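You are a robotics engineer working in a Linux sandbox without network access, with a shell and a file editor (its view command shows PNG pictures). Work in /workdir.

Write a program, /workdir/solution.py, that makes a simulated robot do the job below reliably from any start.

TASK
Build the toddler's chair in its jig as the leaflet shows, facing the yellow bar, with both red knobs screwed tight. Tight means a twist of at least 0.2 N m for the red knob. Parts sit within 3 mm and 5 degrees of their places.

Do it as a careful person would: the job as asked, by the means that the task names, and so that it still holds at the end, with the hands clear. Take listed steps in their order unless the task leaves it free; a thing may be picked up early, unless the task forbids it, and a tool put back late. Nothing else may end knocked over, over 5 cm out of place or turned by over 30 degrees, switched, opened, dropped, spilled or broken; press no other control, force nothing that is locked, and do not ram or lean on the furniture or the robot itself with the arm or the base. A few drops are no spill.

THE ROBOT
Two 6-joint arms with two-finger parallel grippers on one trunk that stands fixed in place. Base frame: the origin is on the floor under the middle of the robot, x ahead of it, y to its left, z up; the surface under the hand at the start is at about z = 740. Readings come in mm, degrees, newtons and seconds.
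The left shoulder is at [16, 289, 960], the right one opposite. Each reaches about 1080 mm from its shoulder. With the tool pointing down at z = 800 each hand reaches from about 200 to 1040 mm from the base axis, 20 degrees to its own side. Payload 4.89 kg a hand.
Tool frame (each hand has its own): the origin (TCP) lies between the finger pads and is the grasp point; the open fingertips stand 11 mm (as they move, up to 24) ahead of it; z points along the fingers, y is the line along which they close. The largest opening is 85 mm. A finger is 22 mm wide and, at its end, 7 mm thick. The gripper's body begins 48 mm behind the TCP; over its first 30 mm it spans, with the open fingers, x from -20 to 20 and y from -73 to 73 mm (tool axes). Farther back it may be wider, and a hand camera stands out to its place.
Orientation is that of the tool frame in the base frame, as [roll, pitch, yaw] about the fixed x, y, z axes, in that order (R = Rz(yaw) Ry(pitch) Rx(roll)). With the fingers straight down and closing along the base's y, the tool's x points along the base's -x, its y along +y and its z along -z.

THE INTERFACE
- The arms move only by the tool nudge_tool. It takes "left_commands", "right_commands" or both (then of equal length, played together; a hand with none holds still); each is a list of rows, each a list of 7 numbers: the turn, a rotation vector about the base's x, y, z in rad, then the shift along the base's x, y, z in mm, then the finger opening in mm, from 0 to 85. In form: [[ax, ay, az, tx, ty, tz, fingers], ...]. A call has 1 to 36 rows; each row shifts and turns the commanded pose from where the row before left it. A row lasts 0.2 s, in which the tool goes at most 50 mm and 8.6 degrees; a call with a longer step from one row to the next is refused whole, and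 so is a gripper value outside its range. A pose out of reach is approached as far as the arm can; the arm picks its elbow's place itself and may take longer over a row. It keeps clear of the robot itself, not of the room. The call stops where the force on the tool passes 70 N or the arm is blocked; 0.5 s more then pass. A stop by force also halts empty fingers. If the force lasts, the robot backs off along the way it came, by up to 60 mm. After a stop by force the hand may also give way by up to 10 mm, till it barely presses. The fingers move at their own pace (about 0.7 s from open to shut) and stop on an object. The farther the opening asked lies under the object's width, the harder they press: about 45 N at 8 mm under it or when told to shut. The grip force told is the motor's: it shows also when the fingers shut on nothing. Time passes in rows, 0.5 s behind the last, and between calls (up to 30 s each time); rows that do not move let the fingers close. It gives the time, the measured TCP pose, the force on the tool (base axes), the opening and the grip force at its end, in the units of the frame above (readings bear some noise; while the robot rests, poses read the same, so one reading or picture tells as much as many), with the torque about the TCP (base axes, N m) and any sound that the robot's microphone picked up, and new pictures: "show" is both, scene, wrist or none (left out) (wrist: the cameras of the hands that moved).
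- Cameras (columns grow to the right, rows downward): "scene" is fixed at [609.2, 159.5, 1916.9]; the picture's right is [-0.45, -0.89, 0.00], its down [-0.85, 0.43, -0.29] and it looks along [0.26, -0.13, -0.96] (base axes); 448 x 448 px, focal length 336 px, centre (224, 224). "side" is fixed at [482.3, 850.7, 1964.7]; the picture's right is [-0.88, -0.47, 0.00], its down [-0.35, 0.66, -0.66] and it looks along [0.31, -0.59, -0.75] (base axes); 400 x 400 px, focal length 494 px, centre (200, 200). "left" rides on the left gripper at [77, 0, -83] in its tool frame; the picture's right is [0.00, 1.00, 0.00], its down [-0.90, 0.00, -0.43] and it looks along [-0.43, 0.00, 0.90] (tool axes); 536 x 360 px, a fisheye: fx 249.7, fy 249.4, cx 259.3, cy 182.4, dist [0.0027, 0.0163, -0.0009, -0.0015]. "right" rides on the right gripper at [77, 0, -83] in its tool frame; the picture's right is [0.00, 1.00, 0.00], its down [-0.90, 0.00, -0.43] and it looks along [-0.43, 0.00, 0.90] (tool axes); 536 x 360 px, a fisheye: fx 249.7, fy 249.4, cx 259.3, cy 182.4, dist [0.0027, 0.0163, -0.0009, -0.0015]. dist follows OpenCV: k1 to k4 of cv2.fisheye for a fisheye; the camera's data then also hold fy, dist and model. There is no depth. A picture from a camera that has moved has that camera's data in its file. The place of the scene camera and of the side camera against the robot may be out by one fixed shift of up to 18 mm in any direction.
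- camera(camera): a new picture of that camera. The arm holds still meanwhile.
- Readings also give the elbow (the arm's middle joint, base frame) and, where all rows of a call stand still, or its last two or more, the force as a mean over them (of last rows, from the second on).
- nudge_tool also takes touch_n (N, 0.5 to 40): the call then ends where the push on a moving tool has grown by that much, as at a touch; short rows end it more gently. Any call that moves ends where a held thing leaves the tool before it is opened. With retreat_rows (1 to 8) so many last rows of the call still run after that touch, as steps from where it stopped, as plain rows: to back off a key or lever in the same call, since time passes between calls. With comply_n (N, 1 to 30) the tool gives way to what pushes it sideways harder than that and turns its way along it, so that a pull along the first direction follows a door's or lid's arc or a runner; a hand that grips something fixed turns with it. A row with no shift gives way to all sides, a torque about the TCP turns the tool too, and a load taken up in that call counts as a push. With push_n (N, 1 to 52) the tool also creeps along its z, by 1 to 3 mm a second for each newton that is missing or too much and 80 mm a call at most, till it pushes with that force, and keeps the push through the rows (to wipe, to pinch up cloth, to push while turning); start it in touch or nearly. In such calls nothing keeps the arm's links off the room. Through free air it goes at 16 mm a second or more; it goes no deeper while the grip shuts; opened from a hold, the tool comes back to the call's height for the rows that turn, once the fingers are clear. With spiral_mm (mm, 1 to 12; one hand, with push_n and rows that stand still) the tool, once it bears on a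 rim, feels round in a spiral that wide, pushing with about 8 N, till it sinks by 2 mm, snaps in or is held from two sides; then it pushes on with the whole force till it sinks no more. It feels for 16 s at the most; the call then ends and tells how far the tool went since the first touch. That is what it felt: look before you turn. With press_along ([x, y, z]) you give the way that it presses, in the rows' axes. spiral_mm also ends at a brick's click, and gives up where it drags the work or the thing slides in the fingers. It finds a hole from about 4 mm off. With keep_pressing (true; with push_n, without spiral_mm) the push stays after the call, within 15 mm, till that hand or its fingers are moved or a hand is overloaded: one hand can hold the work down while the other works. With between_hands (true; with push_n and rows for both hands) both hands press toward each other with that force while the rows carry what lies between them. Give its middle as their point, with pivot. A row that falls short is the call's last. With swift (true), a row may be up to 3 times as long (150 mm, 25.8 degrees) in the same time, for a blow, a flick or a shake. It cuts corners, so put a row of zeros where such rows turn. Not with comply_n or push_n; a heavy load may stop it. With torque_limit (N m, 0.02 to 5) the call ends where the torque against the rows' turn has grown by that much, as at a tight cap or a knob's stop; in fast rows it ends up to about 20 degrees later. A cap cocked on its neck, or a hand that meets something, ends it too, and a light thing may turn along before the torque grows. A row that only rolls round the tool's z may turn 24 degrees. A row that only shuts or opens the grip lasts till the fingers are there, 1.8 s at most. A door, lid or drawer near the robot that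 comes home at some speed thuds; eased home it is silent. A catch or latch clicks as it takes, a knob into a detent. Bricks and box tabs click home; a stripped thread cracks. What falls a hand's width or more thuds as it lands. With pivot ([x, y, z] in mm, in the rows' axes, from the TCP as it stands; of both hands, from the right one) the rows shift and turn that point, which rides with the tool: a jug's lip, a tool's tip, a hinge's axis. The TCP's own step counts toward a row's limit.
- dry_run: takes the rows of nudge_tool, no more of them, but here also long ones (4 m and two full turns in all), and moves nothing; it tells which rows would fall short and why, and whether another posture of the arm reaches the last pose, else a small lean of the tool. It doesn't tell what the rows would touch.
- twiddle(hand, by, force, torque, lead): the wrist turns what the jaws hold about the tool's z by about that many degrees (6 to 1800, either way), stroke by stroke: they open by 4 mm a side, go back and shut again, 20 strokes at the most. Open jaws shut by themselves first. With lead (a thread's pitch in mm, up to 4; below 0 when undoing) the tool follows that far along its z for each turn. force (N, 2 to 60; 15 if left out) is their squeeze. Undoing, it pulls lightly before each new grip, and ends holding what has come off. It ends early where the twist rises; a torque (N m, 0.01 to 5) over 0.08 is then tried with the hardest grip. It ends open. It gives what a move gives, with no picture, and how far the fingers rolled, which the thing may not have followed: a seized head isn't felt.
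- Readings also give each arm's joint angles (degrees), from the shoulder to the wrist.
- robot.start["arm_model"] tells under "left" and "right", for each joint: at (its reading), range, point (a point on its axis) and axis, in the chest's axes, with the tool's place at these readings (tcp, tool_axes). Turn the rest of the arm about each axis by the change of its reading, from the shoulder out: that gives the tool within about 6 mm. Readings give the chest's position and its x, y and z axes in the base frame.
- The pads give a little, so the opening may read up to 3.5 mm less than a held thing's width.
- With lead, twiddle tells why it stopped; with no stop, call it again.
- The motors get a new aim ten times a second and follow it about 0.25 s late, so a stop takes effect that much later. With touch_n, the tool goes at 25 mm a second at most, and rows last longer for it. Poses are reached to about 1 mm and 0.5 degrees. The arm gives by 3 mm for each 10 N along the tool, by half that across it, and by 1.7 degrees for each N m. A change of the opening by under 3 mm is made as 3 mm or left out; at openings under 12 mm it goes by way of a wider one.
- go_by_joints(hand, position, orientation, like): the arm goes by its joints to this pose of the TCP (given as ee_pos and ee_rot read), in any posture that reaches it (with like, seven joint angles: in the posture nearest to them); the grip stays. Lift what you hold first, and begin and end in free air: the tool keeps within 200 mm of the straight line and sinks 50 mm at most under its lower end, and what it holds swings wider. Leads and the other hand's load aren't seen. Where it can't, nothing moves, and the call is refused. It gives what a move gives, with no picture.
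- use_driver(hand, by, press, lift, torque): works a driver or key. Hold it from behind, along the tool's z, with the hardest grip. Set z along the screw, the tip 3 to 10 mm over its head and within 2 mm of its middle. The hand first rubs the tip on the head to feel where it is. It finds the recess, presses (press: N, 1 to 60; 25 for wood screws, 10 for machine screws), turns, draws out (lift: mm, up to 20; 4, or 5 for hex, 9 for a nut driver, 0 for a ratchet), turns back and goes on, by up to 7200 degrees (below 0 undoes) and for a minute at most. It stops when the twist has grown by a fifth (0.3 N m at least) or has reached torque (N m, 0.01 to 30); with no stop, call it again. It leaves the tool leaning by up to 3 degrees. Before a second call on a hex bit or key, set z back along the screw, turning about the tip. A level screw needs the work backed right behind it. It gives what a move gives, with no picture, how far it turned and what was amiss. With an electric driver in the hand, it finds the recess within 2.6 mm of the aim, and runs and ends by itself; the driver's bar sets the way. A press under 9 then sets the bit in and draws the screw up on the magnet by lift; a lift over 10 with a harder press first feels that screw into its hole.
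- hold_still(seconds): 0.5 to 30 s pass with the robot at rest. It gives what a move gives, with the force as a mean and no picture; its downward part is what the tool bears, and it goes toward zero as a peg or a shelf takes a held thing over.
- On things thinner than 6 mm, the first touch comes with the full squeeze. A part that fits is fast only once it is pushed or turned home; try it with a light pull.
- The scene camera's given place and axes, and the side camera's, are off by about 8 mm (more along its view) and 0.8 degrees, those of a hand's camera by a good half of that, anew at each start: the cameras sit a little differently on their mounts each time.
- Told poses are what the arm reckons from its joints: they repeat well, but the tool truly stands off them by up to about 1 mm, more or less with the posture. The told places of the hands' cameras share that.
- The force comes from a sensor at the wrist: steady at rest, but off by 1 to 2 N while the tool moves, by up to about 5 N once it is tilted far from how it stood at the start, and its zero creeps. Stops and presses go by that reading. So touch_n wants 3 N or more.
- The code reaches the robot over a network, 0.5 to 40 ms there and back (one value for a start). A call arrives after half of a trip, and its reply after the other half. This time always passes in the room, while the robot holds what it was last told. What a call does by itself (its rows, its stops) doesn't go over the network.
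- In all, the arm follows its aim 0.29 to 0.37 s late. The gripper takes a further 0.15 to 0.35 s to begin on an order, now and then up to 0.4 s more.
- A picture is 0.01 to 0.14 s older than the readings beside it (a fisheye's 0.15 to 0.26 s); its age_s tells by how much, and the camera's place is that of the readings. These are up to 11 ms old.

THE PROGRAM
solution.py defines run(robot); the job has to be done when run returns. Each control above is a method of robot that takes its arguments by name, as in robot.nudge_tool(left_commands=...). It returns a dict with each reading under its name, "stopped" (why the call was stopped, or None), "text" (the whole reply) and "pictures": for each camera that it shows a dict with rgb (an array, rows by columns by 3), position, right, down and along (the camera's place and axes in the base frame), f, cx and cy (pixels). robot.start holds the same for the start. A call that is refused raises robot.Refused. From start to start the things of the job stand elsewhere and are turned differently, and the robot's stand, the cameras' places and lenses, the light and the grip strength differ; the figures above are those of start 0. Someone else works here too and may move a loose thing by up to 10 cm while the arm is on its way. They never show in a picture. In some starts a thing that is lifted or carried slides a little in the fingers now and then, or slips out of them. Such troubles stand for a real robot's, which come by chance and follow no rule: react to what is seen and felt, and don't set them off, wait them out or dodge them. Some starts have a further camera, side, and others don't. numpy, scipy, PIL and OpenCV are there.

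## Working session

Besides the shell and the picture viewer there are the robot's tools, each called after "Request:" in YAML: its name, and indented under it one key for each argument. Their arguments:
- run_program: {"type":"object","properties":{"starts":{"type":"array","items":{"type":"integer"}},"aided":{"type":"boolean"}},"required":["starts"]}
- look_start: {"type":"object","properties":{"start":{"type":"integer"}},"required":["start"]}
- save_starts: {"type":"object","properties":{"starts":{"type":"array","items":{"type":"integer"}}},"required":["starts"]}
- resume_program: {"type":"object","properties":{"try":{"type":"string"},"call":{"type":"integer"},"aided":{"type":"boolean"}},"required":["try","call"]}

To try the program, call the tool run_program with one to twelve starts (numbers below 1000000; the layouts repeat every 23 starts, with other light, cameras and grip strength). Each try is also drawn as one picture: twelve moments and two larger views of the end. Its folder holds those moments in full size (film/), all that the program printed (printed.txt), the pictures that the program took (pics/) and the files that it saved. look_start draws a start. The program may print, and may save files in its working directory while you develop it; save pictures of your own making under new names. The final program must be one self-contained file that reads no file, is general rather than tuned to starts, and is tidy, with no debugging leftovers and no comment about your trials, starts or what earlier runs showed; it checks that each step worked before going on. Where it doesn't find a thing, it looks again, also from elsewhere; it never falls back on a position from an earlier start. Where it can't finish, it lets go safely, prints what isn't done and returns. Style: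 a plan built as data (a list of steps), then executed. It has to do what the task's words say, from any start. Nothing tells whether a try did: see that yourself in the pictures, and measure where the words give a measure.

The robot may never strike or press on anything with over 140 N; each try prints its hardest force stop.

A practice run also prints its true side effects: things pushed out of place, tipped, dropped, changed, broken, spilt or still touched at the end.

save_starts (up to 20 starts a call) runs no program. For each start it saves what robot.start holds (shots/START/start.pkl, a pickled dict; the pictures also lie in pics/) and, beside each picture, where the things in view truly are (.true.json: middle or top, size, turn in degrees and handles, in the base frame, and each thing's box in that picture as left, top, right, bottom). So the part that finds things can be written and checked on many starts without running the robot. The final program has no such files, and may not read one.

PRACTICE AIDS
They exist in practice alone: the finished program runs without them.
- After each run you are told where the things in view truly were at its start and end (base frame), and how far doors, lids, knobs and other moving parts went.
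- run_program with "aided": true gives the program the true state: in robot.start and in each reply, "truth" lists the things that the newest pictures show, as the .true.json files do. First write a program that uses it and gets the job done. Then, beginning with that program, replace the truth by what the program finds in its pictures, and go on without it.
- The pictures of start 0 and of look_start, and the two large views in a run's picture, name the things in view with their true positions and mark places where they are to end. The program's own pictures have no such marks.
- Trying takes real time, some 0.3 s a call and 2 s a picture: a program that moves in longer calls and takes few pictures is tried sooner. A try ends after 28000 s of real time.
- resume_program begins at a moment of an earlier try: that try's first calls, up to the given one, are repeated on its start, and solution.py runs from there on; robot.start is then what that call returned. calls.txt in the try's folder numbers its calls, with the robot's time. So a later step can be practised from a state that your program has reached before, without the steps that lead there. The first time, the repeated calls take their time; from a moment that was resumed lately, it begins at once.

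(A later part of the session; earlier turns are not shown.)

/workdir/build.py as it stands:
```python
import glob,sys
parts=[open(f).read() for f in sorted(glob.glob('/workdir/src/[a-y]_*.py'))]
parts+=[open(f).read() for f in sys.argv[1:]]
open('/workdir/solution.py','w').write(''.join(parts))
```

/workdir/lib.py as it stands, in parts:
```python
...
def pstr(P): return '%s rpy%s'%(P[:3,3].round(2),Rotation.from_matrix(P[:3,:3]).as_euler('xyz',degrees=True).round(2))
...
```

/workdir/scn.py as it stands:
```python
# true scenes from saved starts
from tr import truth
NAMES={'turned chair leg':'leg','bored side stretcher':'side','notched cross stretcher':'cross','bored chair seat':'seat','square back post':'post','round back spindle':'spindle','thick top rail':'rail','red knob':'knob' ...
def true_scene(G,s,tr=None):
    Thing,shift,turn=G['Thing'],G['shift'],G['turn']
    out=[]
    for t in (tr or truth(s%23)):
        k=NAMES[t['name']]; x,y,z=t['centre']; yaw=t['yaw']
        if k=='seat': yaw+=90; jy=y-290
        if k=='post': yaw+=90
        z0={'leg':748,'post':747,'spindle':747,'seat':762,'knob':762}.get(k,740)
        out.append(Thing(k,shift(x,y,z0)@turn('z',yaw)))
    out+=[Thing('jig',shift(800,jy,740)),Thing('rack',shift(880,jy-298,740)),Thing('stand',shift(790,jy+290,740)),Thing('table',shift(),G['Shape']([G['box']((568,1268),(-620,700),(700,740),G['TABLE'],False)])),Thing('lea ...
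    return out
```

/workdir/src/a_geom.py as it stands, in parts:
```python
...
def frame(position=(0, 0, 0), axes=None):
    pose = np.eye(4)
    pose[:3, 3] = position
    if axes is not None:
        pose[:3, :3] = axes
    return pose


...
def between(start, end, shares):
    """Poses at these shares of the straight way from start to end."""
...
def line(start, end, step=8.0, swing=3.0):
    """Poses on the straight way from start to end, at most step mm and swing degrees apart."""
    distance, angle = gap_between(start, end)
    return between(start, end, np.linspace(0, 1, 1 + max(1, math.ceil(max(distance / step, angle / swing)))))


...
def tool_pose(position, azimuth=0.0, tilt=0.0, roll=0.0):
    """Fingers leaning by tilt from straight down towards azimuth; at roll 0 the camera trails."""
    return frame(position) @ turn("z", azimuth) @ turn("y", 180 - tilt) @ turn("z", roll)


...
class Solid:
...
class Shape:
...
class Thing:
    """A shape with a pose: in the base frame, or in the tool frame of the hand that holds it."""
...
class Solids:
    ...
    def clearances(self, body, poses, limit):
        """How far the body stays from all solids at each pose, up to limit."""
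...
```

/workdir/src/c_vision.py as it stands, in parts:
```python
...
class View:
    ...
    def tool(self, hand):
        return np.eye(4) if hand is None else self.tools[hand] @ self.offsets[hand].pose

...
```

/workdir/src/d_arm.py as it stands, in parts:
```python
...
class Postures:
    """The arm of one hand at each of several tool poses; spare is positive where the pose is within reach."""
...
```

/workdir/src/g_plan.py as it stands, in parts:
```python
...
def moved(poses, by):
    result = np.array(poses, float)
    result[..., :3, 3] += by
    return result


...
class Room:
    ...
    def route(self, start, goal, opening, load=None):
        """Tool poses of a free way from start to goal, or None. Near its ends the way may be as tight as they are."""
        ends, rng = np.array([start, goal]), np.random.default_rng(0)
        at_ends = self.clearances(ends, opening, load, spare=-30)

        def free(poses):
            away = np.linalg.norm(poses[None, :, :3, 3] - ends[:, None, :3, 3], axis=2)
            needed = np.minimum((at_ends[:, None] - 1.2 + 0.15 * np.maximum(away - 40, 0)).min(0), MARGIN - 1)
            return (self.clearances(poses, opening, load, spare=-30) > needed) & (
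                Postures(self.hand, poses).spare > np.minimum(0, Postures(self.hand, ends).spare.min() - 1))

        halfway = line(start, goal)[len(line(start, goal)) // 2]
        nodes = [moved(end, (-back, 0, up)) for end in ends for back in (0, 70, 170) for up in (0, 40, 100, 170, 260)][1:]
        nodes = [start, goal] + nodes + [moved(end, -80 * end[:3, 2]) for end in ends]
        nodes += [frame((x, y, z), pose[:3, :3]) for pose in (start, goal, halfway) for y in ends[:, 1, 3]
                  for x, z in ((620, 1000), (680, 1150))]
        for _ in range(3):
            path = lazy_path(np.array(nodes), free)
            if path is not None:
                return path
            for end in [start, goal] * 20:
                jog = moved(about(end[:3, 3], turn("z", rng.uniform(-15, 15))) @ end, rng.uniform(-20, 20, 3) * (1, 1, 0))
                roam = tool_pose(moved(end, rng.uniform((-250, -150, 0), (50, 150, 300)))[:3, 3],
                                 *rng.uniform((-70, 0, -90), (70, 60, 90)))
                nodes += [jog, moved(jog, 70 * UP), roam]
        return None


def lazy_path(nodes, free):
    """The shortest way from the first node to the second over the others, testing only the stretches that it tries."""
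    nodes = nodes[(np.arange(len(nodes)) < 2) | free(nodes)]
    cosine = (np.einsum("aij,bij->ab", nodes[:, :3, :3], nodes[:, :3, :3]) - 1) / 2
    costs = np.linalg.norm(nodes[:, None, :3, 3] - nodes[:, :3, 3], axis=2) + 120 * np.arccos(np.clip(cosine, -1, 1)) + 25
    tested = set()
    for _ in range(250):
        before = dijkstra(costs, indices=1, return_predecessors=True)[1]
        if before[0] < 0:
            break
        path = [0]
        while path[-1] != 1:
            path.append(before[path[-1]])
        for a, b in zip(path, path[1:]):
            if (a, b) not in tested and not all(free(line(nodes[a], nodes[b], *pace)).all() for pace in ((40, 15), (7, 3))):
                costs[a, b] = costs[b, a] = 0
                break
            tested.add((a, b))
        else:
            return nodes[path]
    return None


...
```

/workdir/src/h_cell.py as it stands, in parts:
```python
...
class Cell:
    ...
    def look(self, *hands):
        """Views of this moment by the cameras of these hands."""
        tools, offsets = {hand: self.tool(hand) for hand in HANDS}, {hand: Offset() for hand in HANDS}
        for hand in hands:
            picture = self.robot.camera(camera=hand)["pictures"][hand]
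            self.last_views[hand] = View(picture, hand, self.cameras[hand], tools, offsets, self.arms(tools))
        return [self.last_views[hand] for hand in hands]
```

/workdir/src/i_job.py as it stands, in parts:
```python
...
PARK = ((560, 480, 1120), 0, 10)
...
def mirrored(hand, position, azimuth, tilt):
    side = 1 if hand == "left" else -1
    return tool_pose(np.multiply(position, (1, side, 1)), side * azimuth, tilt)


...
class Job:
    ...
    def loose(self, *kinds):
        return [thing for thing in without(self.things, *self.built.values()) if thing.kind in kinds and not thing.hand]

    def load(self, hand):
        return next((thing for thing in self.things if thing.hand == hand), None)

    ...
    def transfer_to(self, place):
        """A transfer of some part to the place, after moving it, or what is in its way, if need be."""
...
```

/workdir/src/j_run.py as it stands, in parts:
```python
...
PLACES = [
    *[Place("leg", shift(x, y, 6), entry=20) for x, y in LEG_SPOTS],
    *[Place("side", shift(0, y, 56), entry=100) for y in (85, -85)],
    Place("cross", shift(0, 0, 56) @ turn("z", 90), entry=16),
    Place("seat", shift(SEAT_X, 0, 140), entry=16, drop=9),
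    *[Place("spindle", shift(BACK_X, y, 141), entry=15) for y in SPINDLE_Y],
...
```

```bash
cd /workdir; grep -v "^    " runs/018_start0/log.txt | cut -c1-230; tail -14 runs/018_start0/log.txt | cut -c1-200
```

```text
STEP look over the table call 0 real 0 cpu 0 cams ['[0. 0. 0.] rpy[0. 0. 0.]', '[0. 0. 0.] rpy[0. 0. 0.]']
  confirm leaflet True 0.91/1916 [1086.9  385.9  740. ] rpy[ 0.   0.  -0.1]
  confirm seat True 0.87/1551 [790.8 291.9 762. ] rpy[ 0.   0.  -0.1]
  confirm leg True 0.92/287 [ 844.2 -167.1  748. ] rpy[0. 0. 0.]
  confirm leg True 0.92/240 [ 844.2 -233.3  748. ] rpy[0. 0. 0.]
  confirm leg True 0.92/173 [ 843.9 -299.3  748. ] rpy[0. 0. 0.]
  confirm leg True 0.75/189 [ 843.8 -365.4  748. ] rpy[0. 0. 0.]
  confirm post True 0.90/518 [ 916.6 -167.7  747. ] rpy[ 0.   0.  -1.7]
  confirm post True 0.90/433 [ 916.  -233.4  747. ] rpy[ 0.   0.  -5.9]
  confirm spindle True 0.91/316 [ 915.8 -304.7  747. ] rpy[0. 0. 0.]
  confirm spindle True 0.90/259 [ 915.6 -366.6  747. ] rpy[0. 0. 0.]
  confirm spindle True 0.89/280 [ 915.5 -428.7  747. ] rpy[0. 0. 0.]
  search side [ 661.6 -386.6  740. ] rpy[  0.    0.  160.4]
  search side [ 659.2 -226.6  740. ] rpy[  0.    0.  119.9]
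  search cross [1028.1  190.3  740. ] rpy[  0.    0.  104.6]
  search rail [944.8 201.4 740. ] rpy[ 0.   0.  96.9]
  search knob [ 783.9 -431.7  762. ] rpy[ 0.  0. -0.]
  search knob [ 827.5 -443.2  762. ] rpy[ 0.  0. -0.]
STEP lay out the bars call 23 real 46 cpu 24 cams ['[ 2.7  0.7 -6.4] rpy[-0.5  0.3 -0.1]', '[-2.6 -1.5  1.1] rpy[-0.5 -0.3 -0.1]']
STEP fit a leg call 23 real 47 cpu 25 cams ['[ 2.7  0.7 -6.4] rpy[-0.5  0.3 -0.1]', '[-2.6 -1.5  1.1] rpy[-0.5 -0.3 -0.1]']
  take leg left  score 6.9 [ 844.2 -167.1  748. ] rpy[0. 0. 0.] way [-0.56  0.32  0.77] goal [870.3  86.1 746. ] rpy[ 0.   0.  -0.1]
  confirm leg True 0.83/102 [ 845.2 -166.2  748.2] rpy[0.1 0.1 0. ]
  watching
  gauge leg ['0.79/243', '0.79/243'] vs home [-1.1  0.5 33.8] rpy[-0.1 -0.   0.5] hold [74.5  1.  94.2] rpy[-157.2  -33.7  142.5] offs [array([ 0.2, -0.8,  0.8]), array([ 0.3, -0.5,  0.9])]
  gauge leg ['0.77/198', '0.77/198'] vs home [-0.2 -0.1  0.4] rpy[-0.1 -0.3  0.4] hold [74.8  0.8 94.2] rpy[-157.1  -33.8  142.6] offs [array([ 0.3, -0.7,  0.7]), array([ 0.3, -0.2,  0.9])]
  insert True
  confirm leg True 0.92/80 [870.3  86.2 746.6] rpy[ 0.1 -0.1 -0.1]
STEP fit a leg call 42 real 86 cpu 31 cams ['[ 2.3  0.4 -6.1] rpy[-0.5  0.3 -0.1]', '[-2.8 -1.8  1.4] rpy[-0.5 -0.3 -0.1]']
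  take leg right  score 6.9 [ 843.8 -365.4  748. ] rpy[0. 0. 0.] way [-0.62 -0.17  0.77] goal [870.  -83.9 746. ] rpy[-0.   0.  -0.1]
  confirm leg True 0.75/107 [ 844.4 -365.3  748.1] rpy[-0.1  0.   0. ]
  watching
  gauge leg ['0.70/241', '0.70/241'] vs home [-1.3  1.4 33. ] rpy[-0.1  0.3  0.5] hold [75.   0.7 94.8] rpy[ 167.8  -38.6 -161.2] offs [array([-0.2,  0.1,  0.7]), array([0.6, 0.1, 0.5])]
  gauge leg ['0.71/245', '0.71/245'] vs home [-0.6  0.1 34.1] rpy[-0.1  0.2  0.6] hold [74.9  1.  94.9] rpy[ 167.9  -38.6 -161.3] offs [array([-0.2,  0. ,  0.6]), array([0.6, 0.1, 0.2])]
  gauge leg ['0.80/209', '0.80/209'] vs home [ 0.9  0.3 -0.5] rpy[-0.1 -0.1  0.5] hold [74.   0.7 95.7] rpy[ 167.9  -38.4 -161.2] offs [array([-0. , -0.1,  0.4]), array([ 0.5,  0.2, -0.4])]
  insert True
  confirm leg True 0.84/58 [869.9 -84.2 745.1] rpy[-0.1  0.1 -0.1]
STEP fit a leg call 69 real 126 cpu 38 cams ['[ 2.3  0.3 -5.7] rpy[-0.5  0.3 -0.2]', '[-2.7 -2.2  1.3] rpy[-0.5 -0.4 -0.1]']
  take leg right  score 6.8 [ 843.9 -299.3  748. ] rpy[0. 0. 0.] way [-0.56 -0.32  0.77] goal [730.3  86.3 746. ] rpy[ 0.   0.  -0.1]
  confirm leg True 0.82/106 [ 844.6 -299.   748.2] rpy[-0.2  0.1  0. ]
  watching
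  gauge leg ['0.81/252', '0.81/252'] vs home [-1.4  1.8 34.7] rpy[0.  0.2 0.6] hold [74.1  1.  93.2] rpy[ 157.3  -34.1 -143.5] offs [array([ 0.5, -0.4, -0.3]), array([-0.1,  0. ,  0.5])]
  gauge leg ['0.83/248', '0.83/248'] vs home [-0.6  0.6 33.4] rpy[0.1 0.1 0.4] hold [73.9  1.  93.4] rpy[ 157.4  -34.  -143.4] offs [array([ 0.4, -0.1, -0.3]), array([-0.1,  0. ,  0.6])]
  gauge leg ['0.78/196', '0.78/196'] vs home [-0.9  0.2  1.2] rpy[0.1 0.  0.4] hold [74.1  0.8 92.9] rpy[ 157.4  -34.  -143.4] offs [array([ 0.3, -0.2, -0.3]), array([-0.2,  0.3,  0.5])]
  insert True
  confirm leg True 0.95/90 [729.8  86.5 746.4] rpy[ 0.3  0.5 -0.1]
STEP fit a leg call 93 real 160 cpu 43 cams ['[ 2.1  0.1 -6.1] rpy[-0.5  0.3 -0.2]', '[-2.7 -2.3  1.7] rpy[-0.5 -0.3 -0.1]']
  take leg right  score 6.9 [ 844.2 -233.3  748. ] rpy[0. 0. 0.] way [-0.62 -0.17  0.77] goal [730.  -83.7 746. ] rpy[-0.   0.  -0.1]
  confirm leg True 0.77/107 [ 844.6 -233.1  748.1] rpy[-0.1  0.1  0. ]
  watching
  gauge leg ['0.80/256', '0.80/256'] vs home [ 0.4  1.6 34.2] rpy[0.  0.1 0.7] hold [73.4  0.8 95.8] rpy[ 168.1  -38.4 -161.6] offs [array([0.3, 0.2, 0.3]), array([ 0.2,  0.1, -0.2])]
  gauge leg ['0.78/209', '0.78/209'] vs home [ 0.8  0.2 -0.6] rpy[ 0.  -0.5  0.7] hold [73.4  1.  96.2] rpy[ 168.3  -38.2 -161.6] offs [array([0.4, 0.1, 0.3]), array([ 0.3, -0.2, -0.3])]
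  insert True
  confirm leg True 0.81/61 [730.7 -83.5 744.4] rpy[ 0.1 -0.3 -0.1]
STEP fit a side call 113 real 186 cpu 46 cams ['[ 2.2 -0.1 -6. ] rpy[-0.5  0.3 -0.2]', '[-2.8 -2.4  1.6] rpy[-0.5 -0.3 -0.1]']
  take side left  score 5.7 [ 659.2 -226.6  740. ] rpy[  0.    0.  119.9] way [-0.  0.  1.] goal [800.3  86.2 796. ] rpy[  0.    0.  179.9]
  confirm side True 0.80/255 [ 660.2 -225.9  740. ] rpy[  0.    0.3 120. ]
  watching
  gauge side ['0.88/326', '0.88/326'] vs home [  0.9   1.3 114.2] rpy[  -0.5    0.1 -180. ] hold [-24.8   1.6  24.9] rpy[179.6  -0.1  -0.1] offs [array([ 0.2, -0.2,  0.3]), array([-0.1, -0.6,  0.4])]
  gauge side ['0.80/168', '0.80/166'] vs home [ 0.2  0.  -0. ] rpy[ -0.5   0.1 180. ] hold [-24.7   1.6  25.3] rpy[179.5  -0.2  -0.1] offs [array([ 0.3, -0.4, -0.3]), array([-0.1, -0.7,  0.2])]
  insert True
  confirm side True 0.84/101 [800.3  86.2 795.7] rpy[ -0.1   0.1 180. ]
STEP fit a side call 137 real 229 cpu 49 cams ['[ 1.9 -0.2 -6.1] rpy[-0.4  0.3 -0.2]', '[-3.1 -2.4  1.8] rpy[-0.5 -0.3 -0. ]']
  take side right  score 5.8 [ 661.6 -386.6  740. ] rpy[  0.    0.  160.4] way [-0.  0.  1.] goal [800.  -83.8 796. ] rpy[  0.    0.  179.9]
  confirm side True 0.83/257 [ 662.2 -386.8  740. ] rpy[  0.    0.1 160.3]
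  watching
  gauge side ['0.94/363', '0.94/363'] vs home [ -0.1   1.  114.2] rpy[ -0.1   0.  179.8] hold [-23.9   0.8  25.5] rpy[179.8  -0.1   0.5] offs [array([-0.3, -0.1,  0.5]), array([ 0.6,  0.3, -0.1])]
  gauge side ['0.80/159', '0.81/159'] vs home [-0.  -0.3 -0.2] rpy[   0.4    0.1 -179.8] hold [-23.3   0.5  25.4] rpy[-179.8   -0.2    0.5] offs [array([-0. ,  0.2,  0.5]), array([0.2, 0.2, 0.3])]
  insert True
  confirm side True 0.87/100 [800.3 -84.1 796.7] rpy[  0.2   0.  179.9]
STEP fit a cross call 161 real 273 cpu 52 cams ['[ 2.  -0.3 -5.8] rpy[-0.5  0.3 -0.2]', '[-3.1 -2.6  1.7] rpy[-0.5 -0.3 -0.1]']
  take cross left  score 2.7 [1028.1  190.3  740. ] rpy[  0.    0.  104.6] way [-0.18  0.68  0.71] goal [800.2   1.2 796. ] rpy[ 0.   0.  89.9]
MISHAP there is no free way
    look0158 ('left', 'right')
  gauge side ['0.80/159', '0.81/159'] vs home [-0.  -0.3 -0.2] rpy[   0.4    0.1 -179.8] hold [-23.3   0.5  25.4] rpy[-179.8   -0.2    0.5] offs [array([-0. ,  0.2,  0.5]), array([0.2, 0.2, 0.3])]
  insert True
    #159 359s r 1  [777.  -84.9 819.5] rpy[-179.9    0.  -180. ] F [-0.3, -0.2, -0.4] T [0.04, -0.05, 0.01] g 52.4  
    #160 361s r 7  [776.8 -85.2 882.4] rpy[-179.9    0.  -179.5] F [-0.3, -0.6, -0.9] T [0.09, -0.04, -0.02] g 52.4  
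    look0161 ('left',)
  confirm side True 0.87/100 [800.3 -84.1 796.7] rpy[  0.2   0.  179.9]
STEP fit a cross call 161 real 273 cpu 52 cams ['[ 2.  -0.3 -5.8] rpy[-0.5  0.3 -0.2]', '[-3.1 -2.6  1.7] rpy[-0.5 -0.3 -0.1]']
  take cross left  score 2.7 [1028.1  190.3  740. ] rpy[  0.    0.  104.6] way [-0.18  0.68  0.71] goal [800.2   1.2 796. ] rpy[ 0.   0.  89.9]
    #162 363s r 4  [776.8 -85.1 922.8] rpy[-179.9    0.  -179.5] F [0.0, -0.1, -0.8] T [0.02, -0.01, -0.02] g 52.4  
    #163 367s r 19  [ 559.5 -479.3 1120. ] rpy[-179.8    9.7 -179.5] F [0.1, -0.7, -0.4] T [0.12, 0.01, 0.0] g 52.4  
    #164 369s r 1  [ 559.5 -479.3 1120. ] rpy[-179.8    9.7 -179.5] F [-0.2, -0.8, -0.4] T [0.12, -0.03, 0.0] g 85.2  
    #165 371s l 1  [733.2  32.3 972.1] rpy[-179.7  -59.8  -60.4] F [0.1, 0.6, 1.1] T [0.04, 0.01, -0.02] g 40.0  
MISHAP there is no free way
```

```bash
cd /workdir && cat >> lib.py <<'EOF'
class _Rob:
    class Refused(Exception): pass
def loadjob(path):
    st=pickle.load(open(path,'rb')); r=_Rob(); r.start=st['reply']; job=Job(r)
    job.things=[Thing(k,p,None if sol is None else Shape([Solid(a,b,c,False,False) for a,b,c in sol]),h) for k,p,h,sol in st['things']]
    job.built={PLACES[i]:job.things[j] for i,j in st['built'].items()}
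    for h,(p,c) in st['cams'].items(): job.cell.cameras[h].pose=p; job.cell.cameras[h].table_colour=c
    r.camera=lambda camera:{'pictures':st['pictures']}
    views=job.cell.look(*st['pictures'])
    return job,views
EOF
cat > t/r1.py <<'EOF'
from lib import *
job,views=loadjob('runs/018_start0/look0161.pkl')
job.things[-1]
side=[x for x in job.loose('side')][0]; job.built[PLACES[5]]=side
job.cell.reply.update(right_ee_pos=[559.5,-479.3,1120.],right_ee_rot=[-179.8,9.7,-179.5])
tr=job.transfer_to(PLACES[6]); goal=moved(tr.part.pose@tr.entry,60*tr.way); start=job.cell.tool('left')
print(pstr(start),pstr(goal),Postures('left',np.array([start,goal])).spare)
room=job.room('left'); print(room.clearances(np.array([start,goal]),40))
L=line(start,goal,30,8); print(Postures('left',L).spare, room.clearances(L,40,spare=-999))
P=mirrored('left',*PARK)
t=time.time(); print(room.route(start,P,40) is not None,time.time()-t); r=room.route(P,goal,40); print(r is not None,time.time()-t)
for p in r if r is not None else (): print(pstr(p))
L=line(P,goal,30,8); print(Postures('left',L).spare, room.clearances(L,40,spare=-999))
EOF
./py t/r1.py
```

```text
[733.2  32.2 972.1] rpy[-179.7  -59.8  -60.4] [985.21 355.32 809.79] rpy[180.    45.   104.57] [65.37 34.94]
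[16. 16.]
[ 65.37  46.34  27.65   9.3   -8.73 -26.46 -28.09 -10.89   6.07  22.81  39.37  55.74  71.97  88.07 104.06 119.97 122.55 118.14 101.95  85.45  68.73  51.86  34.94] [16. 16. 16. 16. 16. 16. 16. 16. 16. 16. 16. 16. 16. 16. 16. 16. 16. 16. 16. 16. 16. 16. 16.]
True 0.012027502059936523
True 0.024918794631958008
[ 560.  480. 1120.] rpy[180.  10. 180.]
[985.21 355.32 809.79] rpy[180.    45.   104.57]
[201.89 218.1  231.62 232.96 235.08 225.76 216.42 207.08 197.77 188.53 179.4  170.39 161.56 152.93 144.56 136.47 115.24  89.67  62.87  34.94] [16. 16. 16. 16. 16. 16. 16. 16. 16. 16. 16. 16. 16. 16. 16. 16. 16. 16. 16. 16.]
```

```bash
cd /workdir && python - <<'EOF'
p='src/g_plan.py'; s=open(p).read()
s=s.replace("""        halfway = line(start, goal)[len(line(start, goal)) // 2]
        nodes = [moved(end, (-back, 0, up)) for end in ends for back in (0, 70, 170) for up in (0, 40, 100, 170, 260)][1:]
        nodes = [start, goal] + nodes + [moved(end, -80 * end[:3, 2]) for end in ends]
        nodes += [frame((x, y, z), pose[:3, :3]) for pose in (start, goal, halfway) for y in ends[:, 1, 3]
                  for x, z in ((620, 1000), (680, 1150))]
""","""        attitudes = (start, goal, between(start, goal, 0.5)[0], tool_pose((0, 0, 0), 0, 30))
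        nodes = [moved(end, (-back, 0, up)) for end in ends for back in (0, 70, 170) for up in (0, 40, 100, 170, 260)][1:]
        nodes = [start, goal] + nodes + [moved(end, -80 * end[:3, 2]) for end in ends]
        nodes += [frame((x, y, z), pose[:3, :3]) for pose in attitudes for y in ends[:, 1, 3]
                  for x, z in ((650, 1000), (680, 1150))]
""")
s=s.replace("""    tested = set()
""","""    costs[cosine < -0.9], tested = 0, set()
""")
open(p,'w').write(s)
EOF
python build.py hooks.py
```

```text
(no output)
```

Request:
run_program:
  starts: [0,2,12]
  aided: true

```text
start 0: the program ran to its end; ended at 1427 s after 674 calls; force stops 0; side effects: none; picture: runs/019_start0/film.png
truly, at the start (base frame, mm): turned chair leg middle [844.0, -168.0, 823.0], turned -90.0 degrees; turned chair leg middle [844.0, -234.0, 823.0], turned -90.0 degrees; turned chair leg middle [844.0, -300.0, 823.0], turned -90.0 degrees; turned chair leg middle [844.0, -366.0, 823.0], turned -90.0 degrees; bored side stretcher middle [659.0, -227.0, 748.0], turned -60.0 degrees; bored side stretcher middle [662.0, -388.0, 748.0], turned -20.0 degrees; notched cross stretcher middle [1027.0, 189.0, 748.0], turned -75.0 degrees; bored chair seat middle [790.0, 290.0, 770.0], turned -90.0 degrees; square back post middle [916.0, -168.0, 852.0], turned -90.0 degrees; square back post middle [916.0, -234.0, 852.0], turned -90.0 degrees; round back spindle middle [916.0, -305.0, 837.0], turned -90.0 degrees; round back spindle middle [916.0, -367.0, 837.0], turned -90.0 degrees; round back spindle middle [916.0, -429.0, 837.0], turned -90.0 degrees; thick top rail middle [944.0, 200.0, 757.0], turned -83.0 degrees; red knob middle [828.0, -443.0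, 774.0], turned -89.0 degrees; red knob middle [784.0, -432.0, 774.0], turned -90.0 degrees
truly, at the end (base frame, mm): turned chair leg middle [870.0, 85.0, 821.0], turned -92.0 degrees; turned chair leg middle [730.0, -85.0, 821.0], turned -92.0 degrees; turned chair leg middle [730.0, 85.0, 821.0], turned -91.0 degrees; turned chair leg middle [870.0, -85.0, 821.0], turned -93.0 degrees; bored side stretcher middle [800.0, 85.0, 804.0], turned 0.0 degrees; bored side stretcher middle [800.0, -85.0, 804.0], turned 0.0 degrees; notched cross stretcher middle [800.0, 0.0, 804.0], turned -90.0 degrees; bored chair seat middle [810.0, 0.0, 888.0], turned -90.0 degrees; square back post middle [901.0, -96.0, 987.0], turned -92.0 degrees; square back post middle [901.0, 96.0, 987.0], turned -92.0 degrees; round back spindle middle [901.0, -48.0, 971.0], turned -75.0 degrees; round back spindle middle [901.0, 0.0, 971.0], turned -75.0 degrees; round back spindle middle [901.0, 48.0, 971.0], turned -90.0 degrees; thick top rail middle [901.0, 0.0, 1063.0], turned -90.0 degrees; red knob middle [901.0, -96.0, 1092.0], turned -125.0 degrees; red knob middle [901.0, 96.0, 1093.0], turned -122.0 degrees
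The chair is built.

start 2: the program ran to its end; ended at 526 s after 232 calls; force stops 0; side effects: none; picture: runs/019_start2/film.png
truly, at the start (base frame, mm): turned chair leg middle [844.0, -68.0, 823.0], turned -90.0 degrees; turned chair leg middle [844.0, -134.0, 823.0], turned -90.0 degrees; turned chair leg middle [844.0, -200.0, 823.0], turned -90.0 degrees; turned chair leg middle [844.0, -266.0, 823.0], turned -90.0 degrees; bored side stretcher middle [655.0, -133.0, 748.0], turned 88.0 degrees; bored side stretcher middle [724.0, -185.0, 748.0], turned -92.0 degrees; notched cross stretcher middle [1051.0, 385.0, 748.0], turned -87.0 degrees; bored chair seat middle [790.0, 390.0, 770.0], turned -90.0 degrees; square back post middle [916.0, -68.0, 852.0], turned -90.0 degrees; square back post middle [916.0, -134.0, 852.0], turned -90.0 degrees; round back spindle middle [916.0, -205.0, 837.0], turned -90.0 degrees; round back spindle middle [916.0, -267.0, 837.0], turned -90.0 degrees; round back spindle middle [916.0, -329.0, 837.0], turned -90.0 degrees; thick top rail middle [958.0, 414.0, 757.0], turned -79.0 degrees; red knob middle [860.0, -311.0, 774.0], turned -89.0 degrees; red knob middle [809.0, -333.0, 774.0], turned -94.0 degrees
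truly, at the end (base frame, mm): turned chair leg middle [870.0, 185.0, 821.0], turned -87.0 degrees; turned chair leg middle [870.0, 15.0, 821.0], turned -90.0 degrees; turned chair leg middle [730.0, 185.0, 821.0], turned -90.0 degrees; turned chair leg middle [730.0, 15.0, 821.0], turned -90.0 degrees; bored side stretcher middle [800.0, 185.0, 804.0], turned 0.0 degrees; bored side stretcher middle [800.0, 15.0, 804.0], turned 180.0 degrees; notched cross stretcher middle [800.0, 100.0, 804.0], turned -90.0 degrees; bored chair seat middle [810.0, 100.0, 888.0], turned -90.0 degrees; square back post middle [916.0, -68.0, 852.0], turned -90.0 degrees; square back post middle [916.0, -134.0, 852.0], turned -90.0 degrees; round back spindle middle [916.0, -205.0, 837.0], turned -90.0 degrees; round back spindle middle [916.0, -267.0, 837.0], turned -90.0 degrees; round back spindle middle [916.0, -329.0, 837.0], turned -90.0 degrees; thick top rail middle [958.0, 414.0, 757.0], turned -79.0 degrees; red knob middle [860.0, -311.0, 774.0], turned -89.0 degrees; red knob middle [809.0, -333.0, 774.0], turned -94.0 degrees
fit a seat: the seat is not home

start 12: the program ran to its end; ended at 86 s after 30 calls; force stops 0; side effects: chair crest is still touched; picture: runs/019_start12/film.png
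truly, at the start (base frame, mm): turned chair leg middle [844.0, -118.0, 823.0], turned -90.0 degrees; turned chair leg middle [844.0, -184.0, 823.0], turned -90.0 degrees; turned chair leg middle [844.0, -250.0, 823.0], turned -90.0 degrees; turned chair leg middle [844.0, -316.0, 823.0], turned -90.0 degrees; bored side stretcher middle [650.0, -195.0, 748.0], turned -79.0 degrees; bored side stretcher middle [1038.0, -142.0, 748.0], turned 179.0 degrees; notched cross stretcher middle [935.0, 439.0, 748.0], turned -88.0 degrees; bored chair seat middle [790.0, 340.0, 770.0], turned -90.0 degrees; square back post middle [916.0, -118.0, 852.0], turned -90.0 degrees; square back post middle [916.0, -184.0, 852.0], turned -90.0 degrees; round back spindle middle [916.0, -255.0, 837.0], turned -90.0 degrees; round back spindle middle [916.0, -317.0, 837.0], turned -90.0 degrees; round back spindle middle [916.0, -379.0, 837.0], turned -90.0 degrees; thick top rail middle [1048.0, 51.0, 757.0], turned -104.0 degrees; red knob middle [854.0, -370.0, 774.0], turned -88.0 degrees; red knob middle [791.0, -396.0, 774.0], turned -83.0 degrees
truly, at the end (base frame, mm): turned chair leg middle [844.0, -118.0, 823.0], turned -90.0 degrees; turned chair leg middle [844.0, -184.0, 823.0], turned -90.0 degrees; turned chair leg middle [844.0, -250.0, 823.0], turned -90.0 degrees; turned chair leg middle [844.0, -316.0, 823.0], turned -90.0 degrees; bored side stretcher middle [650.0, -195.0, 748.0], turned -79.0 degrees; bored side stretcher middle [1038.0, -142.0, 748.0], turned 179.0 degrees; notched cross stretcher middle [935.0, 439.0, 748.0], turned -88.0 degrees; bored chair seat middle [790.0, 340.0, 770.0], turned -90.0 degrees; square back post middle [916.0,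 -118.0, 852.0], turned -90.0 degrees; square back post middle [916.0, -184.0, 852.0], turned -90.0 degrees; round back spindle middle [916.0, -255.0, 837.0], turned -90.0 degrees; round back spindle middle [916.0, -317.0, 837.0], turned -90.0 degrees; round back spindle middle [916.0, -379.0, 837.0], turned -90.0 degrees; thick top rail middle [1050.0, 50.0, 799.0], turned -105.0 degrees; red knob middle [854.0, -370.0, 774.0], turned -88.0 degrees; red knob middle [791.0, -396.0, 774.0], turned -83.0 degrees
lay out the bars: the arm fell short
```

```bash
cd /workdir; grep -v "^    " runs/019_start0/log.txt | sed -n '/fit a cross/,$p' | sed 's/cams.*//; s/offs.*//' | cut -c1-170; grep -A400 "tighten" runs/019_start0/log.txt | grep -B12 "STEP" | cut -c1-170 | tail -28; cat runs/019_start0/printed.txt | tail -5
```

```text
STEP fit a cross call 157 real 283 cpu 55 
  take cross left  score 2.7 [1028.   190.1  740. ] rpy[  0.    0.  104.6] way [-0.18  0.68  0.71] goal [800.1   1.  796. ] rpy[ 0.   0.  89.9]
  confirm cross True 0.96/125 [1027.4  189.8  739.7] rpy[ -0.   -0.  104.4]
  watching
  gauge cross ['0.79/260', '0.79/260'] vs home [-0.2  0.9 29.8] rpy[-1.1 -0.3 -0. ] hold [-70.4   0.1 110. ] rpy[178.8  45.3  -0.1] 
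  gauge cross ['0.70/273', '0.68/274'] vs home [0.4 0.  4.1] rpy[-0.6  2.7 -0.1] hold [-72.5  -0.3 106.2] rpy[178.4  42.7   0.1] 
  insert False
  gauge cross ['0.84/320', '0.84/321'] vs home [ 0.9  0.4 34.4] rpy[-0.3  2.7 -0.1] hold [-73.1  -0.3 105.7] rpy[178.5  42.5   0. ] 
  gauge cross ['0.82/308', '0.82/308'] vs home [-0.5 -0.1 29.2] rpy[ 0.1 -0.5 -0.1] hold [-72.8  -0.6 105.6] rpy[178.8  42.9   0.3] 
  gauge cross ['0.73/282', '0.73/283'] vs home [-0.3 -0.5  3.8] rpy[-0.3  2.4  0.4] hold [-76.   -0.6 103.9] rpy[178.6  40.8   0.1] 
  insert False
  gauge cross ['0.86/327', '0.86/327'] vs home [-0.8 -0.4 32.4] rpy[0.1 2.  0.3] hold [-75.7  -0.8 103.4] rpy[178.8  40.9   0.2] 
  gauge cross ['0.83/318', '0.82/318'] vs home [-0.6 -0.6 29.3] rpy[-0.2  0.1  0.4] hold [-76.   -0.9 103.3] rpy[178.7  40.9   0.3] 
  gauge cross ['0.71/226', '0.71/226'] vs home [ 0.1  0.1 -0.4] rpy[-0.6 -0.3 -0.4] hold [-75.5  -0.8 103.9] rpy[178.1  41.2   0.4] 
  insert True
  confirm cross True 0.67/153 [799.5   1.  794.3] rpy[-0.7  0.2 89.9]
STEP fit a seat call 202 real 353 cpu 63 
  take seat left  score 6.0 [790.7 291.7 762. ] rpy[ 0.   0.  -0.1] way [-0.9   0.    0.44] goal [810.1   1.  889. ] rpy[ 0.   0.  -0.1]
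  confirm seat True 0.70/247 [790.5 291.3 761.8] rpy[0.  0.1 0.1]
  watching
  gauge seat ['0.91/441', '0.91/441'] vs home [ 0.9 -0.2 29. ] rpy[-0.2  1.3 -0.2] hold [ -0.3  -8.9 113.8] rpy[  8.5 -89.2 -98.4] 
  gauge seat ['0.89/384', '0.89/384'] vs home [0.  0.2 8.8] rpy[-0.1  0.1 -0.1] hold [ -0.4  -8.8 114.1] rpy[  3.1 -89.3 -93.1] 
  insert True
  confirm seat True 0.86/415 [810.4   1.3 880.6] rpy[ 0. -0.  0.]
STEP fit a spindle call 224 real 391 cpu 66 
  take spindle right  score 6.9 [ 915.6 -428.8  747. ] rpy[0. 0. 0.] way [-0.74 -0.2   0.64] goal [901.2  48.8 881. ] rpy[-0.   0.  -0.1]
  confirm spindle True 0.93/145 [ 917.3 -428.4  747.4] rpy[ 0.1 -0.2  0. ]
  watching
  gauge spindle ['0.88/220', '0.88/220'] vs home [-0.2  0.2 29.1] rpy[0.3 0.2 0.3] hold [85.   0.7 78.4] rpy[ 163.1  -47.9 -157.4] 
  gauge spindle ['0.91/191', '0.91/191'] vs home [-0.5 -0.2  0.1] rpy[0.2 0.2 0.3] hold [85.2  1.1 77.7] rpy[ 163.3  -47.9 -157.5] 
  insert True
  confirm spindle True 0.94/104 [900.6  48.9 880.8] rpy[ 0.1  0.2 -0.1]
STEP fit a spindle call 248 real 429 cpu 70 
  take spindle right  score 6.8 [ 915.7 -366.7  747. ] rpy[0. 0. 0.] way [-0.38 -0.66  0.64] goal [901.1   0.8 881. ] rpy[-0.   0.  14.9]
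  confirm spindle True 0.90/140 [ 916.3 -366.2  747.2] rpy[-0. -0.  0.]
  watching
  gauge spindle ['0.85/185', '0.85/185'] vs home [ 0.3  0.9 30.6] rpy[ 0.4 -0.  15.1] hold [84.6 -0.1 77.1] rpy[ 134.1  -22.5 -110.5] 
  gauge spindle ['0.90/155', '0.91/155'] vs home [ 0.1  0.4 -0.2] rpy[ 0.2  0.1 15. ] hold [85.5 -0.3 77.9] rpy[ 133.8  -22.5 -110.2] 
  insert True
  confirm spindle True 0.91/106 [901.3   1.2 880.6] rpy[ 0.1  0.1 14.9]
STEP fit a spindle call 270 real 464 cpu 73 
  take spindle right  score 6.8 [ 915.9 -304.8  747. ] rpy[0. 0. 0.] way [-0.38 -0.66  0.64] goal [901.1 -47.2 881. ] rpy[-0.   0.  14.9]
  confirm spindle True 0.90/140 [ 916.4 -304.   747. ] rpy[ 0.  -0.1  0. ]
  watching
  gauge spindle ['0.81/180', '0.81/180'] vs home [ 0.2  0.4 28.3] rpy[ 0.1 -0.1 15.3] hold [85.6 -0.2 77.8] rpy[ 134.5  -22.3 -110.7] 
  gauge spindle ['0.89/159', '0.89/159'] vs home [ 0.1 -0.3 -0.2] rpy[ 0.   0.1 15.2] hold [85.3  0.  77.5] rpy[ 134.3  -22.4 -110.4] 
  insert True
  confirm spindle True 0.91/107 [901.  -47.4 881. ] rpy[ 0.1  0.1 14.9]
STEP fit a post call 293 real 498 cpu 76 
  take post right  score 5.9 [ 915.9 -233.5  747. ] rpy[ 0.   0.  -6.3] way [-0.76  0.08  0.64] goal [901.3  96.8 881. ] rpy[ 0.   0.  -0.1]
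  confirm post True 0.95/173 [ 918.4 -233.8  746.8] rpy[ 0.  -0.1 -2.9]
  watching
  gauge post ['0.90/217', '0.90/217'] vs home [-1.   1.6 29.8] rpy[ 0.1 -0.1 -1.3] hold [112.    0.9  99.1] rpy[ 178.7  -49.8 -178.2] 
  gauge post ['0.82/222', '0.82/222'] vs home [ 1.  -0.1 29.6] rpy[ 0.1 -0.5 -0.3] hold [111.5   0.8  99.5] rpy[ 178.4  -49.5 -177.8] 
  gauge post ['0.82/229', '0.82/229'] vs home [0.3 0.1 0.1] rpy[-0.1  0.4  1. ] hold [111.5   1.3  99.3] rpy[ 179.4  -50.  -179.1] 
  insert True
  confirm post True 0.87/118 [900.   96.6 881.1] rpy[0.1 0.5 0.5]
STEP fit a post call 320 real 540 cpu 79 
  take post right  score 6.4 [ 916.6 -167.9  747. ] rpy[ 0.   0.  -1.5] way [-0.02 -0.77  0.64] goal [901.  -95.2 881. ] rpy[-0.   0.  -0.1]
  confirm post True 0.72/138 [ 916.6 -166.9  746.6] rpy[-0.2 -0.2 -2. ]
  watching
  gauge post ['0.93/245', '0.93/245'] vs home [ 1.3 -0.3 28.8] rpy[-0.  -0.2  0.4] hold [112.1  -0.3  99. ] rpy[130.   -0.3 -90.5] 
  gauge post ['0.93/251', '0.93/251'] vs home [0.8 0.5 0. ] rpy[ 0.1 -0.3 -0.3] hold [112.3  -0.8  99. ] rpy[129.9  -0.2 -90.5] 
  insert True
  confirm post True 0.98/127 [900.7 -94.9 881.3] rpy[-0.   0.4 -0.3]
STEP fit a rail call 342 real 573 cpu 81 
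  take rail left  score 3.1 [944.7 201.2 740. ] rpy[ 0.   0.  96.9] way [-0.1   0.81  0.57] goal [ 901.1    0.8 1046. ] rpy[ 0.   0.  89.9]
  confirm rail True 0.76/208 [944.2 202.  739.8] rpy[ 0.  0. 97.]
  watching
  gauge rail ['0.86/327', '0.86/327'] vs home [ 1.4  0.2 61.3] rpy[-0.7  0.2  0.3] hold [16.7 -0.3 66.3] rpy[179.3  54.9 179.8] 
  gauge rail ['0.89/324', '0.89/324'] vs home [ 0.   0.7 60.1] rpy[-0.1  0.2 -0.2] hold [16.3 -0.  66.4] rpy[179.4  54.8 179.9] 
  gauge rail ['0.86/254', '0.86/254'] vs home [ 0.2 -0.5 -0.2] rpy[-0.7  0.1 -0.2] hold [16.4 -0.3 66.2] rpy[179.   54.7 179.9] 
  insert True
  confirm rail True 0.89/155 [ 901.4    1.2 1046.2] rpy[-0.6 -0.1 90.1]
STEP fit a knob call 371 real 637 cpu 85 
  take knob right  score 6.3 [ 783.8 -431.7  762. ] rpy[ 0.  0. -0.] way [-0.77 -0.21  0.6 ] goal [ 901.3   96.8 1086. ] rpy[-0.   0.  -0.1]
  confirm knob True 0.69/29 [ 788.4 -429.7  762.2] rpy[-0.  0. -0.]
  watching
  gauge knob ['0.68/53', '0.67/57'] vs home [-4.5 -1.2 27.2] rpy[ 0.  -1.6 -0.1] hold [16.4  0.1 18.4] rpy[ 161.9  -48.9 -157. ] 
  gauge knob ['0.63/57', '0.68/57'] vs home [ 0.1  0.5 25.7] rpy[-0.3  1.3  0.2] hold [16.8  0.6 18.9] rpy[ 161.2  -50.5 -156.6] 
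  gauge knob ['0.66/55', '0.73/52'] vs home [0.2 0.8 6.6] rpy[ 1.  -1.8 -0.2] hold [16.5  1.1 18.8] rpy[ 162.5  -49.1 -157.5] 
  insert True
  confirm knob True 0.79/21 [ 901.5   96.9 1087. ] rpy[-0.  -0.1 -0.1]
STEP fit a knob call 397 real 673 cpu 87 
  take knob right  score 6.3 [ 827.4 -442.9  762. ] rpy[ 0.  0. -0.] way [-0.77 -0.21  0.6 ] goal [ 901.   -95.2 1086. ] rpy[-0.   0.  -0.1]
  confirm knob True 0.72/33 [ 831.5 -441.7  762.1] rpy[-0.  0. -0.]
  watching
  gauge knob ['0.65/60', '0.65/60'] vs home [-0.6 -1.  26.7] rpy[ 0.6 -3.6  0.4] hold [14.9 -0.1 21. ] rpy[ 162.9  -47.1 -157.7] 
  gauge knob ['0.66/61', '0.72/54'] vs home [-1.   0.6 26.8] rpy[-0.2  0.8  0.3] hold [15.2 -0.1 20.3] rpy[ 162.3  -47.7 -157.4] 
  insert False
  gauge knob ['0.71/59', '0.73/53'] vs home [ 0.4 -0.  25.4] rpy[-0.2 -0.   0.3] hold [15.3 -0.2 20.3] rpy[ 162.1  -47.6 -157.4] 
  gauge knob ['0.63/56', '0.64/58'] vs home [ 0.1 -0.5  6.8] rpy[ 0.2 -1.5  0.2] hold [15.  -0.2 20.3] rpy[ 162.8  -46.2 -158. ] 
  insert True
  confirm knob True 0.80/22 [ 900.7  -95.3 1086.8] rpy[ 0.  -0.1 -0.1]
STEP tighten a knob call 427 real 719 cpu 88 
  confirm knob True 0.77/28 [ 901.7   95.  1086.1] rpy[-0.  -0.  -0.1]
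STEP tighten a knob call 550 real 1033 cpu 89 
  confirm knob True 0.81/29 [ 903.1  -97.2 1086.1] rpy[-0.   0.  -0.1]
STEP clear the hands call 672 real 1343 cpu 90 
--
    #539 1151s l 3  [ 896.   100.7 1106.7] rpy[179.7  52.9 134.6] F [0.3, 2.5, 6.0] T [0.14, -0.11, 0.06] g 26.0  
    #540 1152s l 3  [ 898.2  102.7 1106.7] rpy[179.7  52.9 119.3] F [-0.1, 1.9, 5.3] T [0.08, -0.11, 0.06] g 26.0  
    #541 1154s l 3  [ 899.4  103.4 1106.5] rpy[179.7  53.  105. ] F [1.3, 2.7, 8.7] T [0.06, -0.28, 0.13] g 26.0  
    #542 1155s l 1  [ 899.4  103.8 1106.5] rpy[179.5  53.  105. ] F [-0.5, 0.5, 1.5] T [0.05, -0.05, 0.05] g 38.8  
    #543 1159s l 17  [ 895.7   87.8 1103.1] rpy[-179.5   52.9 -134.8] F [0.1, 1.0, 1.0] T [-0.15, 0.07, 0.0] g 38.8  
    #544 1161s l 1  [ 895.5   88.  1103.4] rpy[-179.6   53.  -134.8] F [-0.6, 1.6, 1.3] T [-0.12, 0.06, 0.0] g 26.8  
    #545 1162s l 3  [ 894.6   90.9 1103.7] rpy[-179.8   52.7 -149.6] F [0.0, 0.2, -4.3] T [-0.13, 0.05, 0.11] g 26.8  
    #546 1163s l 3  [ 893.3   93.4 1106.1] rpy[ 179.7   53.1 -165.2] F [0.0, -0.1, -4.1] T [-0.1, 0.1, 0.16] g 26.8  
    #547 1164s l 3  [ 893.5   94.9 1106.2] rpy[179.5  53.1 180. ] F [0.1, 0.4, -4.2] T [-0.02, 0.04, 0.11] g 26.4  
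    #548 1166s l 3  [ 893.3   97.3 1106.5] rpy[179.5  53.1 165. ] F [0.2, -0.1, -4.1] T [0.05, 0.0, 0.32] g 26.4  
    #549 1168s l 1  [ 892.6   97.4 1106.5] rpy[179.4  53.1 165. ] F [-1.0, 1.0, 1.4] T [-0.06, 0.04, -0.03] g 39.6  
    #550 1169s l 6  [ 846.3  110.3 1142.8] rpy[179.4  53.2 164.5] F [-0.6, 0.7, 1.0] T [-0.05, 0.03, -0.03] g 39.6  
STEP tighten a knob call 550 real 1033 cpu 89 cams ['[ 1.8 -0.9 -5.6] rpy[-0.6  0.3 -0.2]', '[-2.7 -2.9  1.2] rpy[-0.5 -0.4 -0.1]']
--
    #661 1404s r 3  [ 894.4  -97.1 1105.6] rpy[-179.8   52.8 -179.9] F [-1.1, 0.3, 1.0] T [0.06, 0.05, 0.07] g 26.8  
    #662 1405s r 3  [ 894.4  -95.2 1105.4] rpy[-179.9   52.9  164.9] F [-1.3, 0.1, 1.2] T [-0.07, 0.1, 0.11] g 26.8  
    #663 1406s r 3  [ 895.   -93.2 1105.3] rpy[-179.6   52.9  150.3] F [-1.3, -0.5, 1.2] T [0.2, 0.05, 0.21] g 26.8  
    #664 1408s r 3  [ 896.   -91.1 1105.2] rpy[-179.9   53.2  134.9] F [-2.5, -1.5, 0.6] T [0.16, 0.17, 0.3] g 26.8  
    #665 1409s r 1  [ 896.8  -91.5 1105.4] rpy[-179.9   53.2  134.9] F [-1.2, -1.5, 0.7] T [0.24, -0.05, 0.19] g 39.6  
    #666 1413s r 17  [ 899.9 -105.7 1105.4] rpy[-179.9   52.8 -104.8] F [-0.1, 3.5, 0.7] T [-0.34, 0.0, -0.11] g 39.6  
    #667 1414s r 1  [ 900.4 -105.9 1105.8] rpy[-179.9   52.9 -104.8] F [-0.2, 3.2, 0.8] T [-0.3, 0.01, -0.07] g 26.4  
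    #668 1416s r 3  [ 897.9 -105.2 1105.5] rpy[-180.    53.1 -119.8] F [-0.6, 2.1, 0.8] T [-0.33, 0.05, 0.03] g 26.4  
    #669 1417s r 3  [ 896.1 -103.5 1105.8] rpy[ 179.7   53.  -134.8] F [-1.5, 0.9, 0.8] T [-0.09, 0.04, 0.12] g 26.4  
    #670 1418s r 3  [ 895.2 -102.  1106. ] rpy[ 179.3   52.9 -149.7] F [-1.6, 0.0, 0.9] T [-0.1, 0.06, 0.3] g 26.4  
    #671 1419s r 1  [ 894.9 -101.7 1106. ] rpy[ 180.    53.2 -150.2] F [-0.8, 1.2, 0.9] T [-0.1, 0.0, -0.17] g 39.6  
    #672 1421s r 6  [ 854.1 -125.6 1141.8] rpy[ 180.    53.2 -150.2] F [-0.5, 1.4, 0.7] T [-0.09, 0.01, -0.18] g 39.6  
STEP clear the hands call 672 real 1343 cpu 90 cams ['[ 1.8 -0.9 -5.6] rpy[-0.6  0.3 -0.2]', '[-2.7 -2.9  1.2] rpy[-0.5 -0.4 -0.1]']
The chair is built.
```

```bash
cd /workdir && tail -22 runs/019_start2/log.txt | sed 's/cams.*//; s/offs.*//' | cut -c1-190; tail -12 runs/019_start12/log.txt | cut -c1-190
```

```text
    #215 491s l 3  [652.2 389.7 797.7] rpy[116.2  -0.1  89.8] F [2.5, 1.1, 0.2] T [-0.12, 0.31, -0.13] g 40.0  
    #216 494s l 11 {'touch_n': 7} [688.2 389.6 779.7] rpy[116.2  -0.1  89.8] F [2.2, 1.1, -0.3] T [-0.14, 0.23, -0.13] g 40.0  
    #217 498s l 14  [689.6 389.8 826.2] rpy[103.9  -0.1  89.9] F [2.3, 0.4, -3.1] T [-0.1, 0.11, -0.04] g 40.4  
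    #218 500s l 1  [689.7 389.9 826.4] rpy[105.   -0.1  89.9] F [2.5, 0.4, -0.5] T [-0.09, 0.74, -0.03] g 16.4  
    #219 503s l 7  [689.3 389.9 877.1] rpy[104.2  -0.4  89.9] F [2.6, 0.7, -6.3] T [-0.09, 0.68, -0.09] g 16.4  
    #220 506s l 8  [689.8 390.2 976.8] rpy[103.8  -0.1  89.9] F [2.4, 0.6, -6.2] T [-0.1, 0.69, -0.06] g 16.0  
    #221 510s l 19  [696.6  99.6 917.9] rpy[90.   0.3 89.9] F [2.4, 0.4, -6.3] T [-0.06, 0.64, -0.03] g 16.0  
    #222 516s r 22  [799.8  45.7 979.1] rpy[-179.8   44.9 -100. ] F [-0.7, -1.3, -1.5] T [0.29, -0.1, -0.01] g 85.2  
  watching
    look0224 ('left', 'right')
  gauge seat ['0.74/447', '0.78/442'] vs home [ 1.3 -0.1 29. ] rpy[ 0.4  0.8 -0.3] hold [ -0.3 -10.  114. ] rpy[  4.4 -88.7 -94. ] 
    #225 518s l 3  [695.6  99.1 916.8] rpy[88.4  0.7 90.5] F [2.2, 0.1, -5.9] T [-0.07, 0.7, 0.03] g 16.0  
    #226 519s l 3  [695.9  99.2 907.9] rpy[88.4  0.7 90.5] F [2.3, -0.5, -6.4] T [-0.09, 0.62, 0.11] g 16.0  
    #227 522s l 12 {'touch_n': 5} [695.6  99.2 895.8] rpy[88.4  0.7 90.4] F [1.9, -0.5, -5.6] T [-0.07, 0.7, 0.04] g 16.0  
    look0229 ('left', 'right')
  gauge seat ['0.72/461', '0.72/461'] vs home [ 0.3 -0.4 10.2] rpy[-0.3 -0.5  0.2] hold [ -1.   -9.7 113.8] rpy[  15.8  -88.9 -105.4] 
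  insert True
    #230 524s l 1  [695.5  99.2 896.8] rpy[88.4  0.7 90.4] F [1.8, 0.0, -1.0] T [-0.07, 0.0, 0.04] g 40.0  
    #231 526s l 6  [636.   98.7 894.2] rpy[87.9  0.8 90.7] F [2.6, -0.4, -0.9] T [-0.05, 0.0, 0.12] g 40.0  
    look0232 ('right',)
  confirm seat True 0.86/450 [809.1  97.2 881.5] rpy[ 0.5  0.2 -0.1]
MISHAP the seat is not home
  search knob [ 790.8 -396.2  762. ] rpy[0. 0. 0.]
STEP lay out the bars call 23 real 64 cpu 28 cams ['[  2.2   3.4 -12. ] rpy[ 0.4 -0.1  0.4]', '[-0.7 -0.   2.6] rpy[ 0.1 -0.2 -0.1]']
  take rail left rough score -0.8 [1048.7   51.   740. ] rpy[ 0.   0.  75.5] way [-0.56  0.14  0.82] goal [614.  73. 740.] rpy[ 0.  0. 90.]
    #24 72s l 1  [ 559.8  481.  1119.7] rpy[ 179.9   10.1 -179.9] F [-0.3, 0.4, 0.6] T [-0.06, 0.01, -0.01] g 42.2  
    #25 78s l 25  [1010.    96.3  824.6] rpy[145.1   0.   75.7] F [-0.8, 1.6, 0.7] T [-0.2, -0.01, -0.09] g 42.2  
    look0026 ('left',)
  confirm rail True 0.99/240 [1049.3   51.2  739.9] rpy[-0.8  0.1 75.5]
    #27 79s l 3  [1021.9   92.5  809.3] rpy[144.    0.   75.1] F [-1.4, 1.4, 1.1] T [-0.17, -0.03, -0.08] g 42.2  
    #28 82s l 10 {'touch_n': 7} [1043.9   86.   775.5] rpy[144.    0.   75.1] F [-0.9, 1.5, 0.6] T [-0.18, -0.02, -0.08] g 42.2  
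    #29 84s l 1  [1044.    85.9  782.7] rpy[143.8   0.   75.2] F [-3.0, 2.2, 8.9] T [-0.18, 0.03, -0.09] g 29.1 the arm fell short 
    #30 86s l 7  [1043.6   86.1  825.8] rpy[144.3  -0.1  75.2] F [-1.4, 1.6, -0.9] T [-0.17, -0.09, -0.08] g 25.6 the arm fell short 
MISHAP the arm fell short
```

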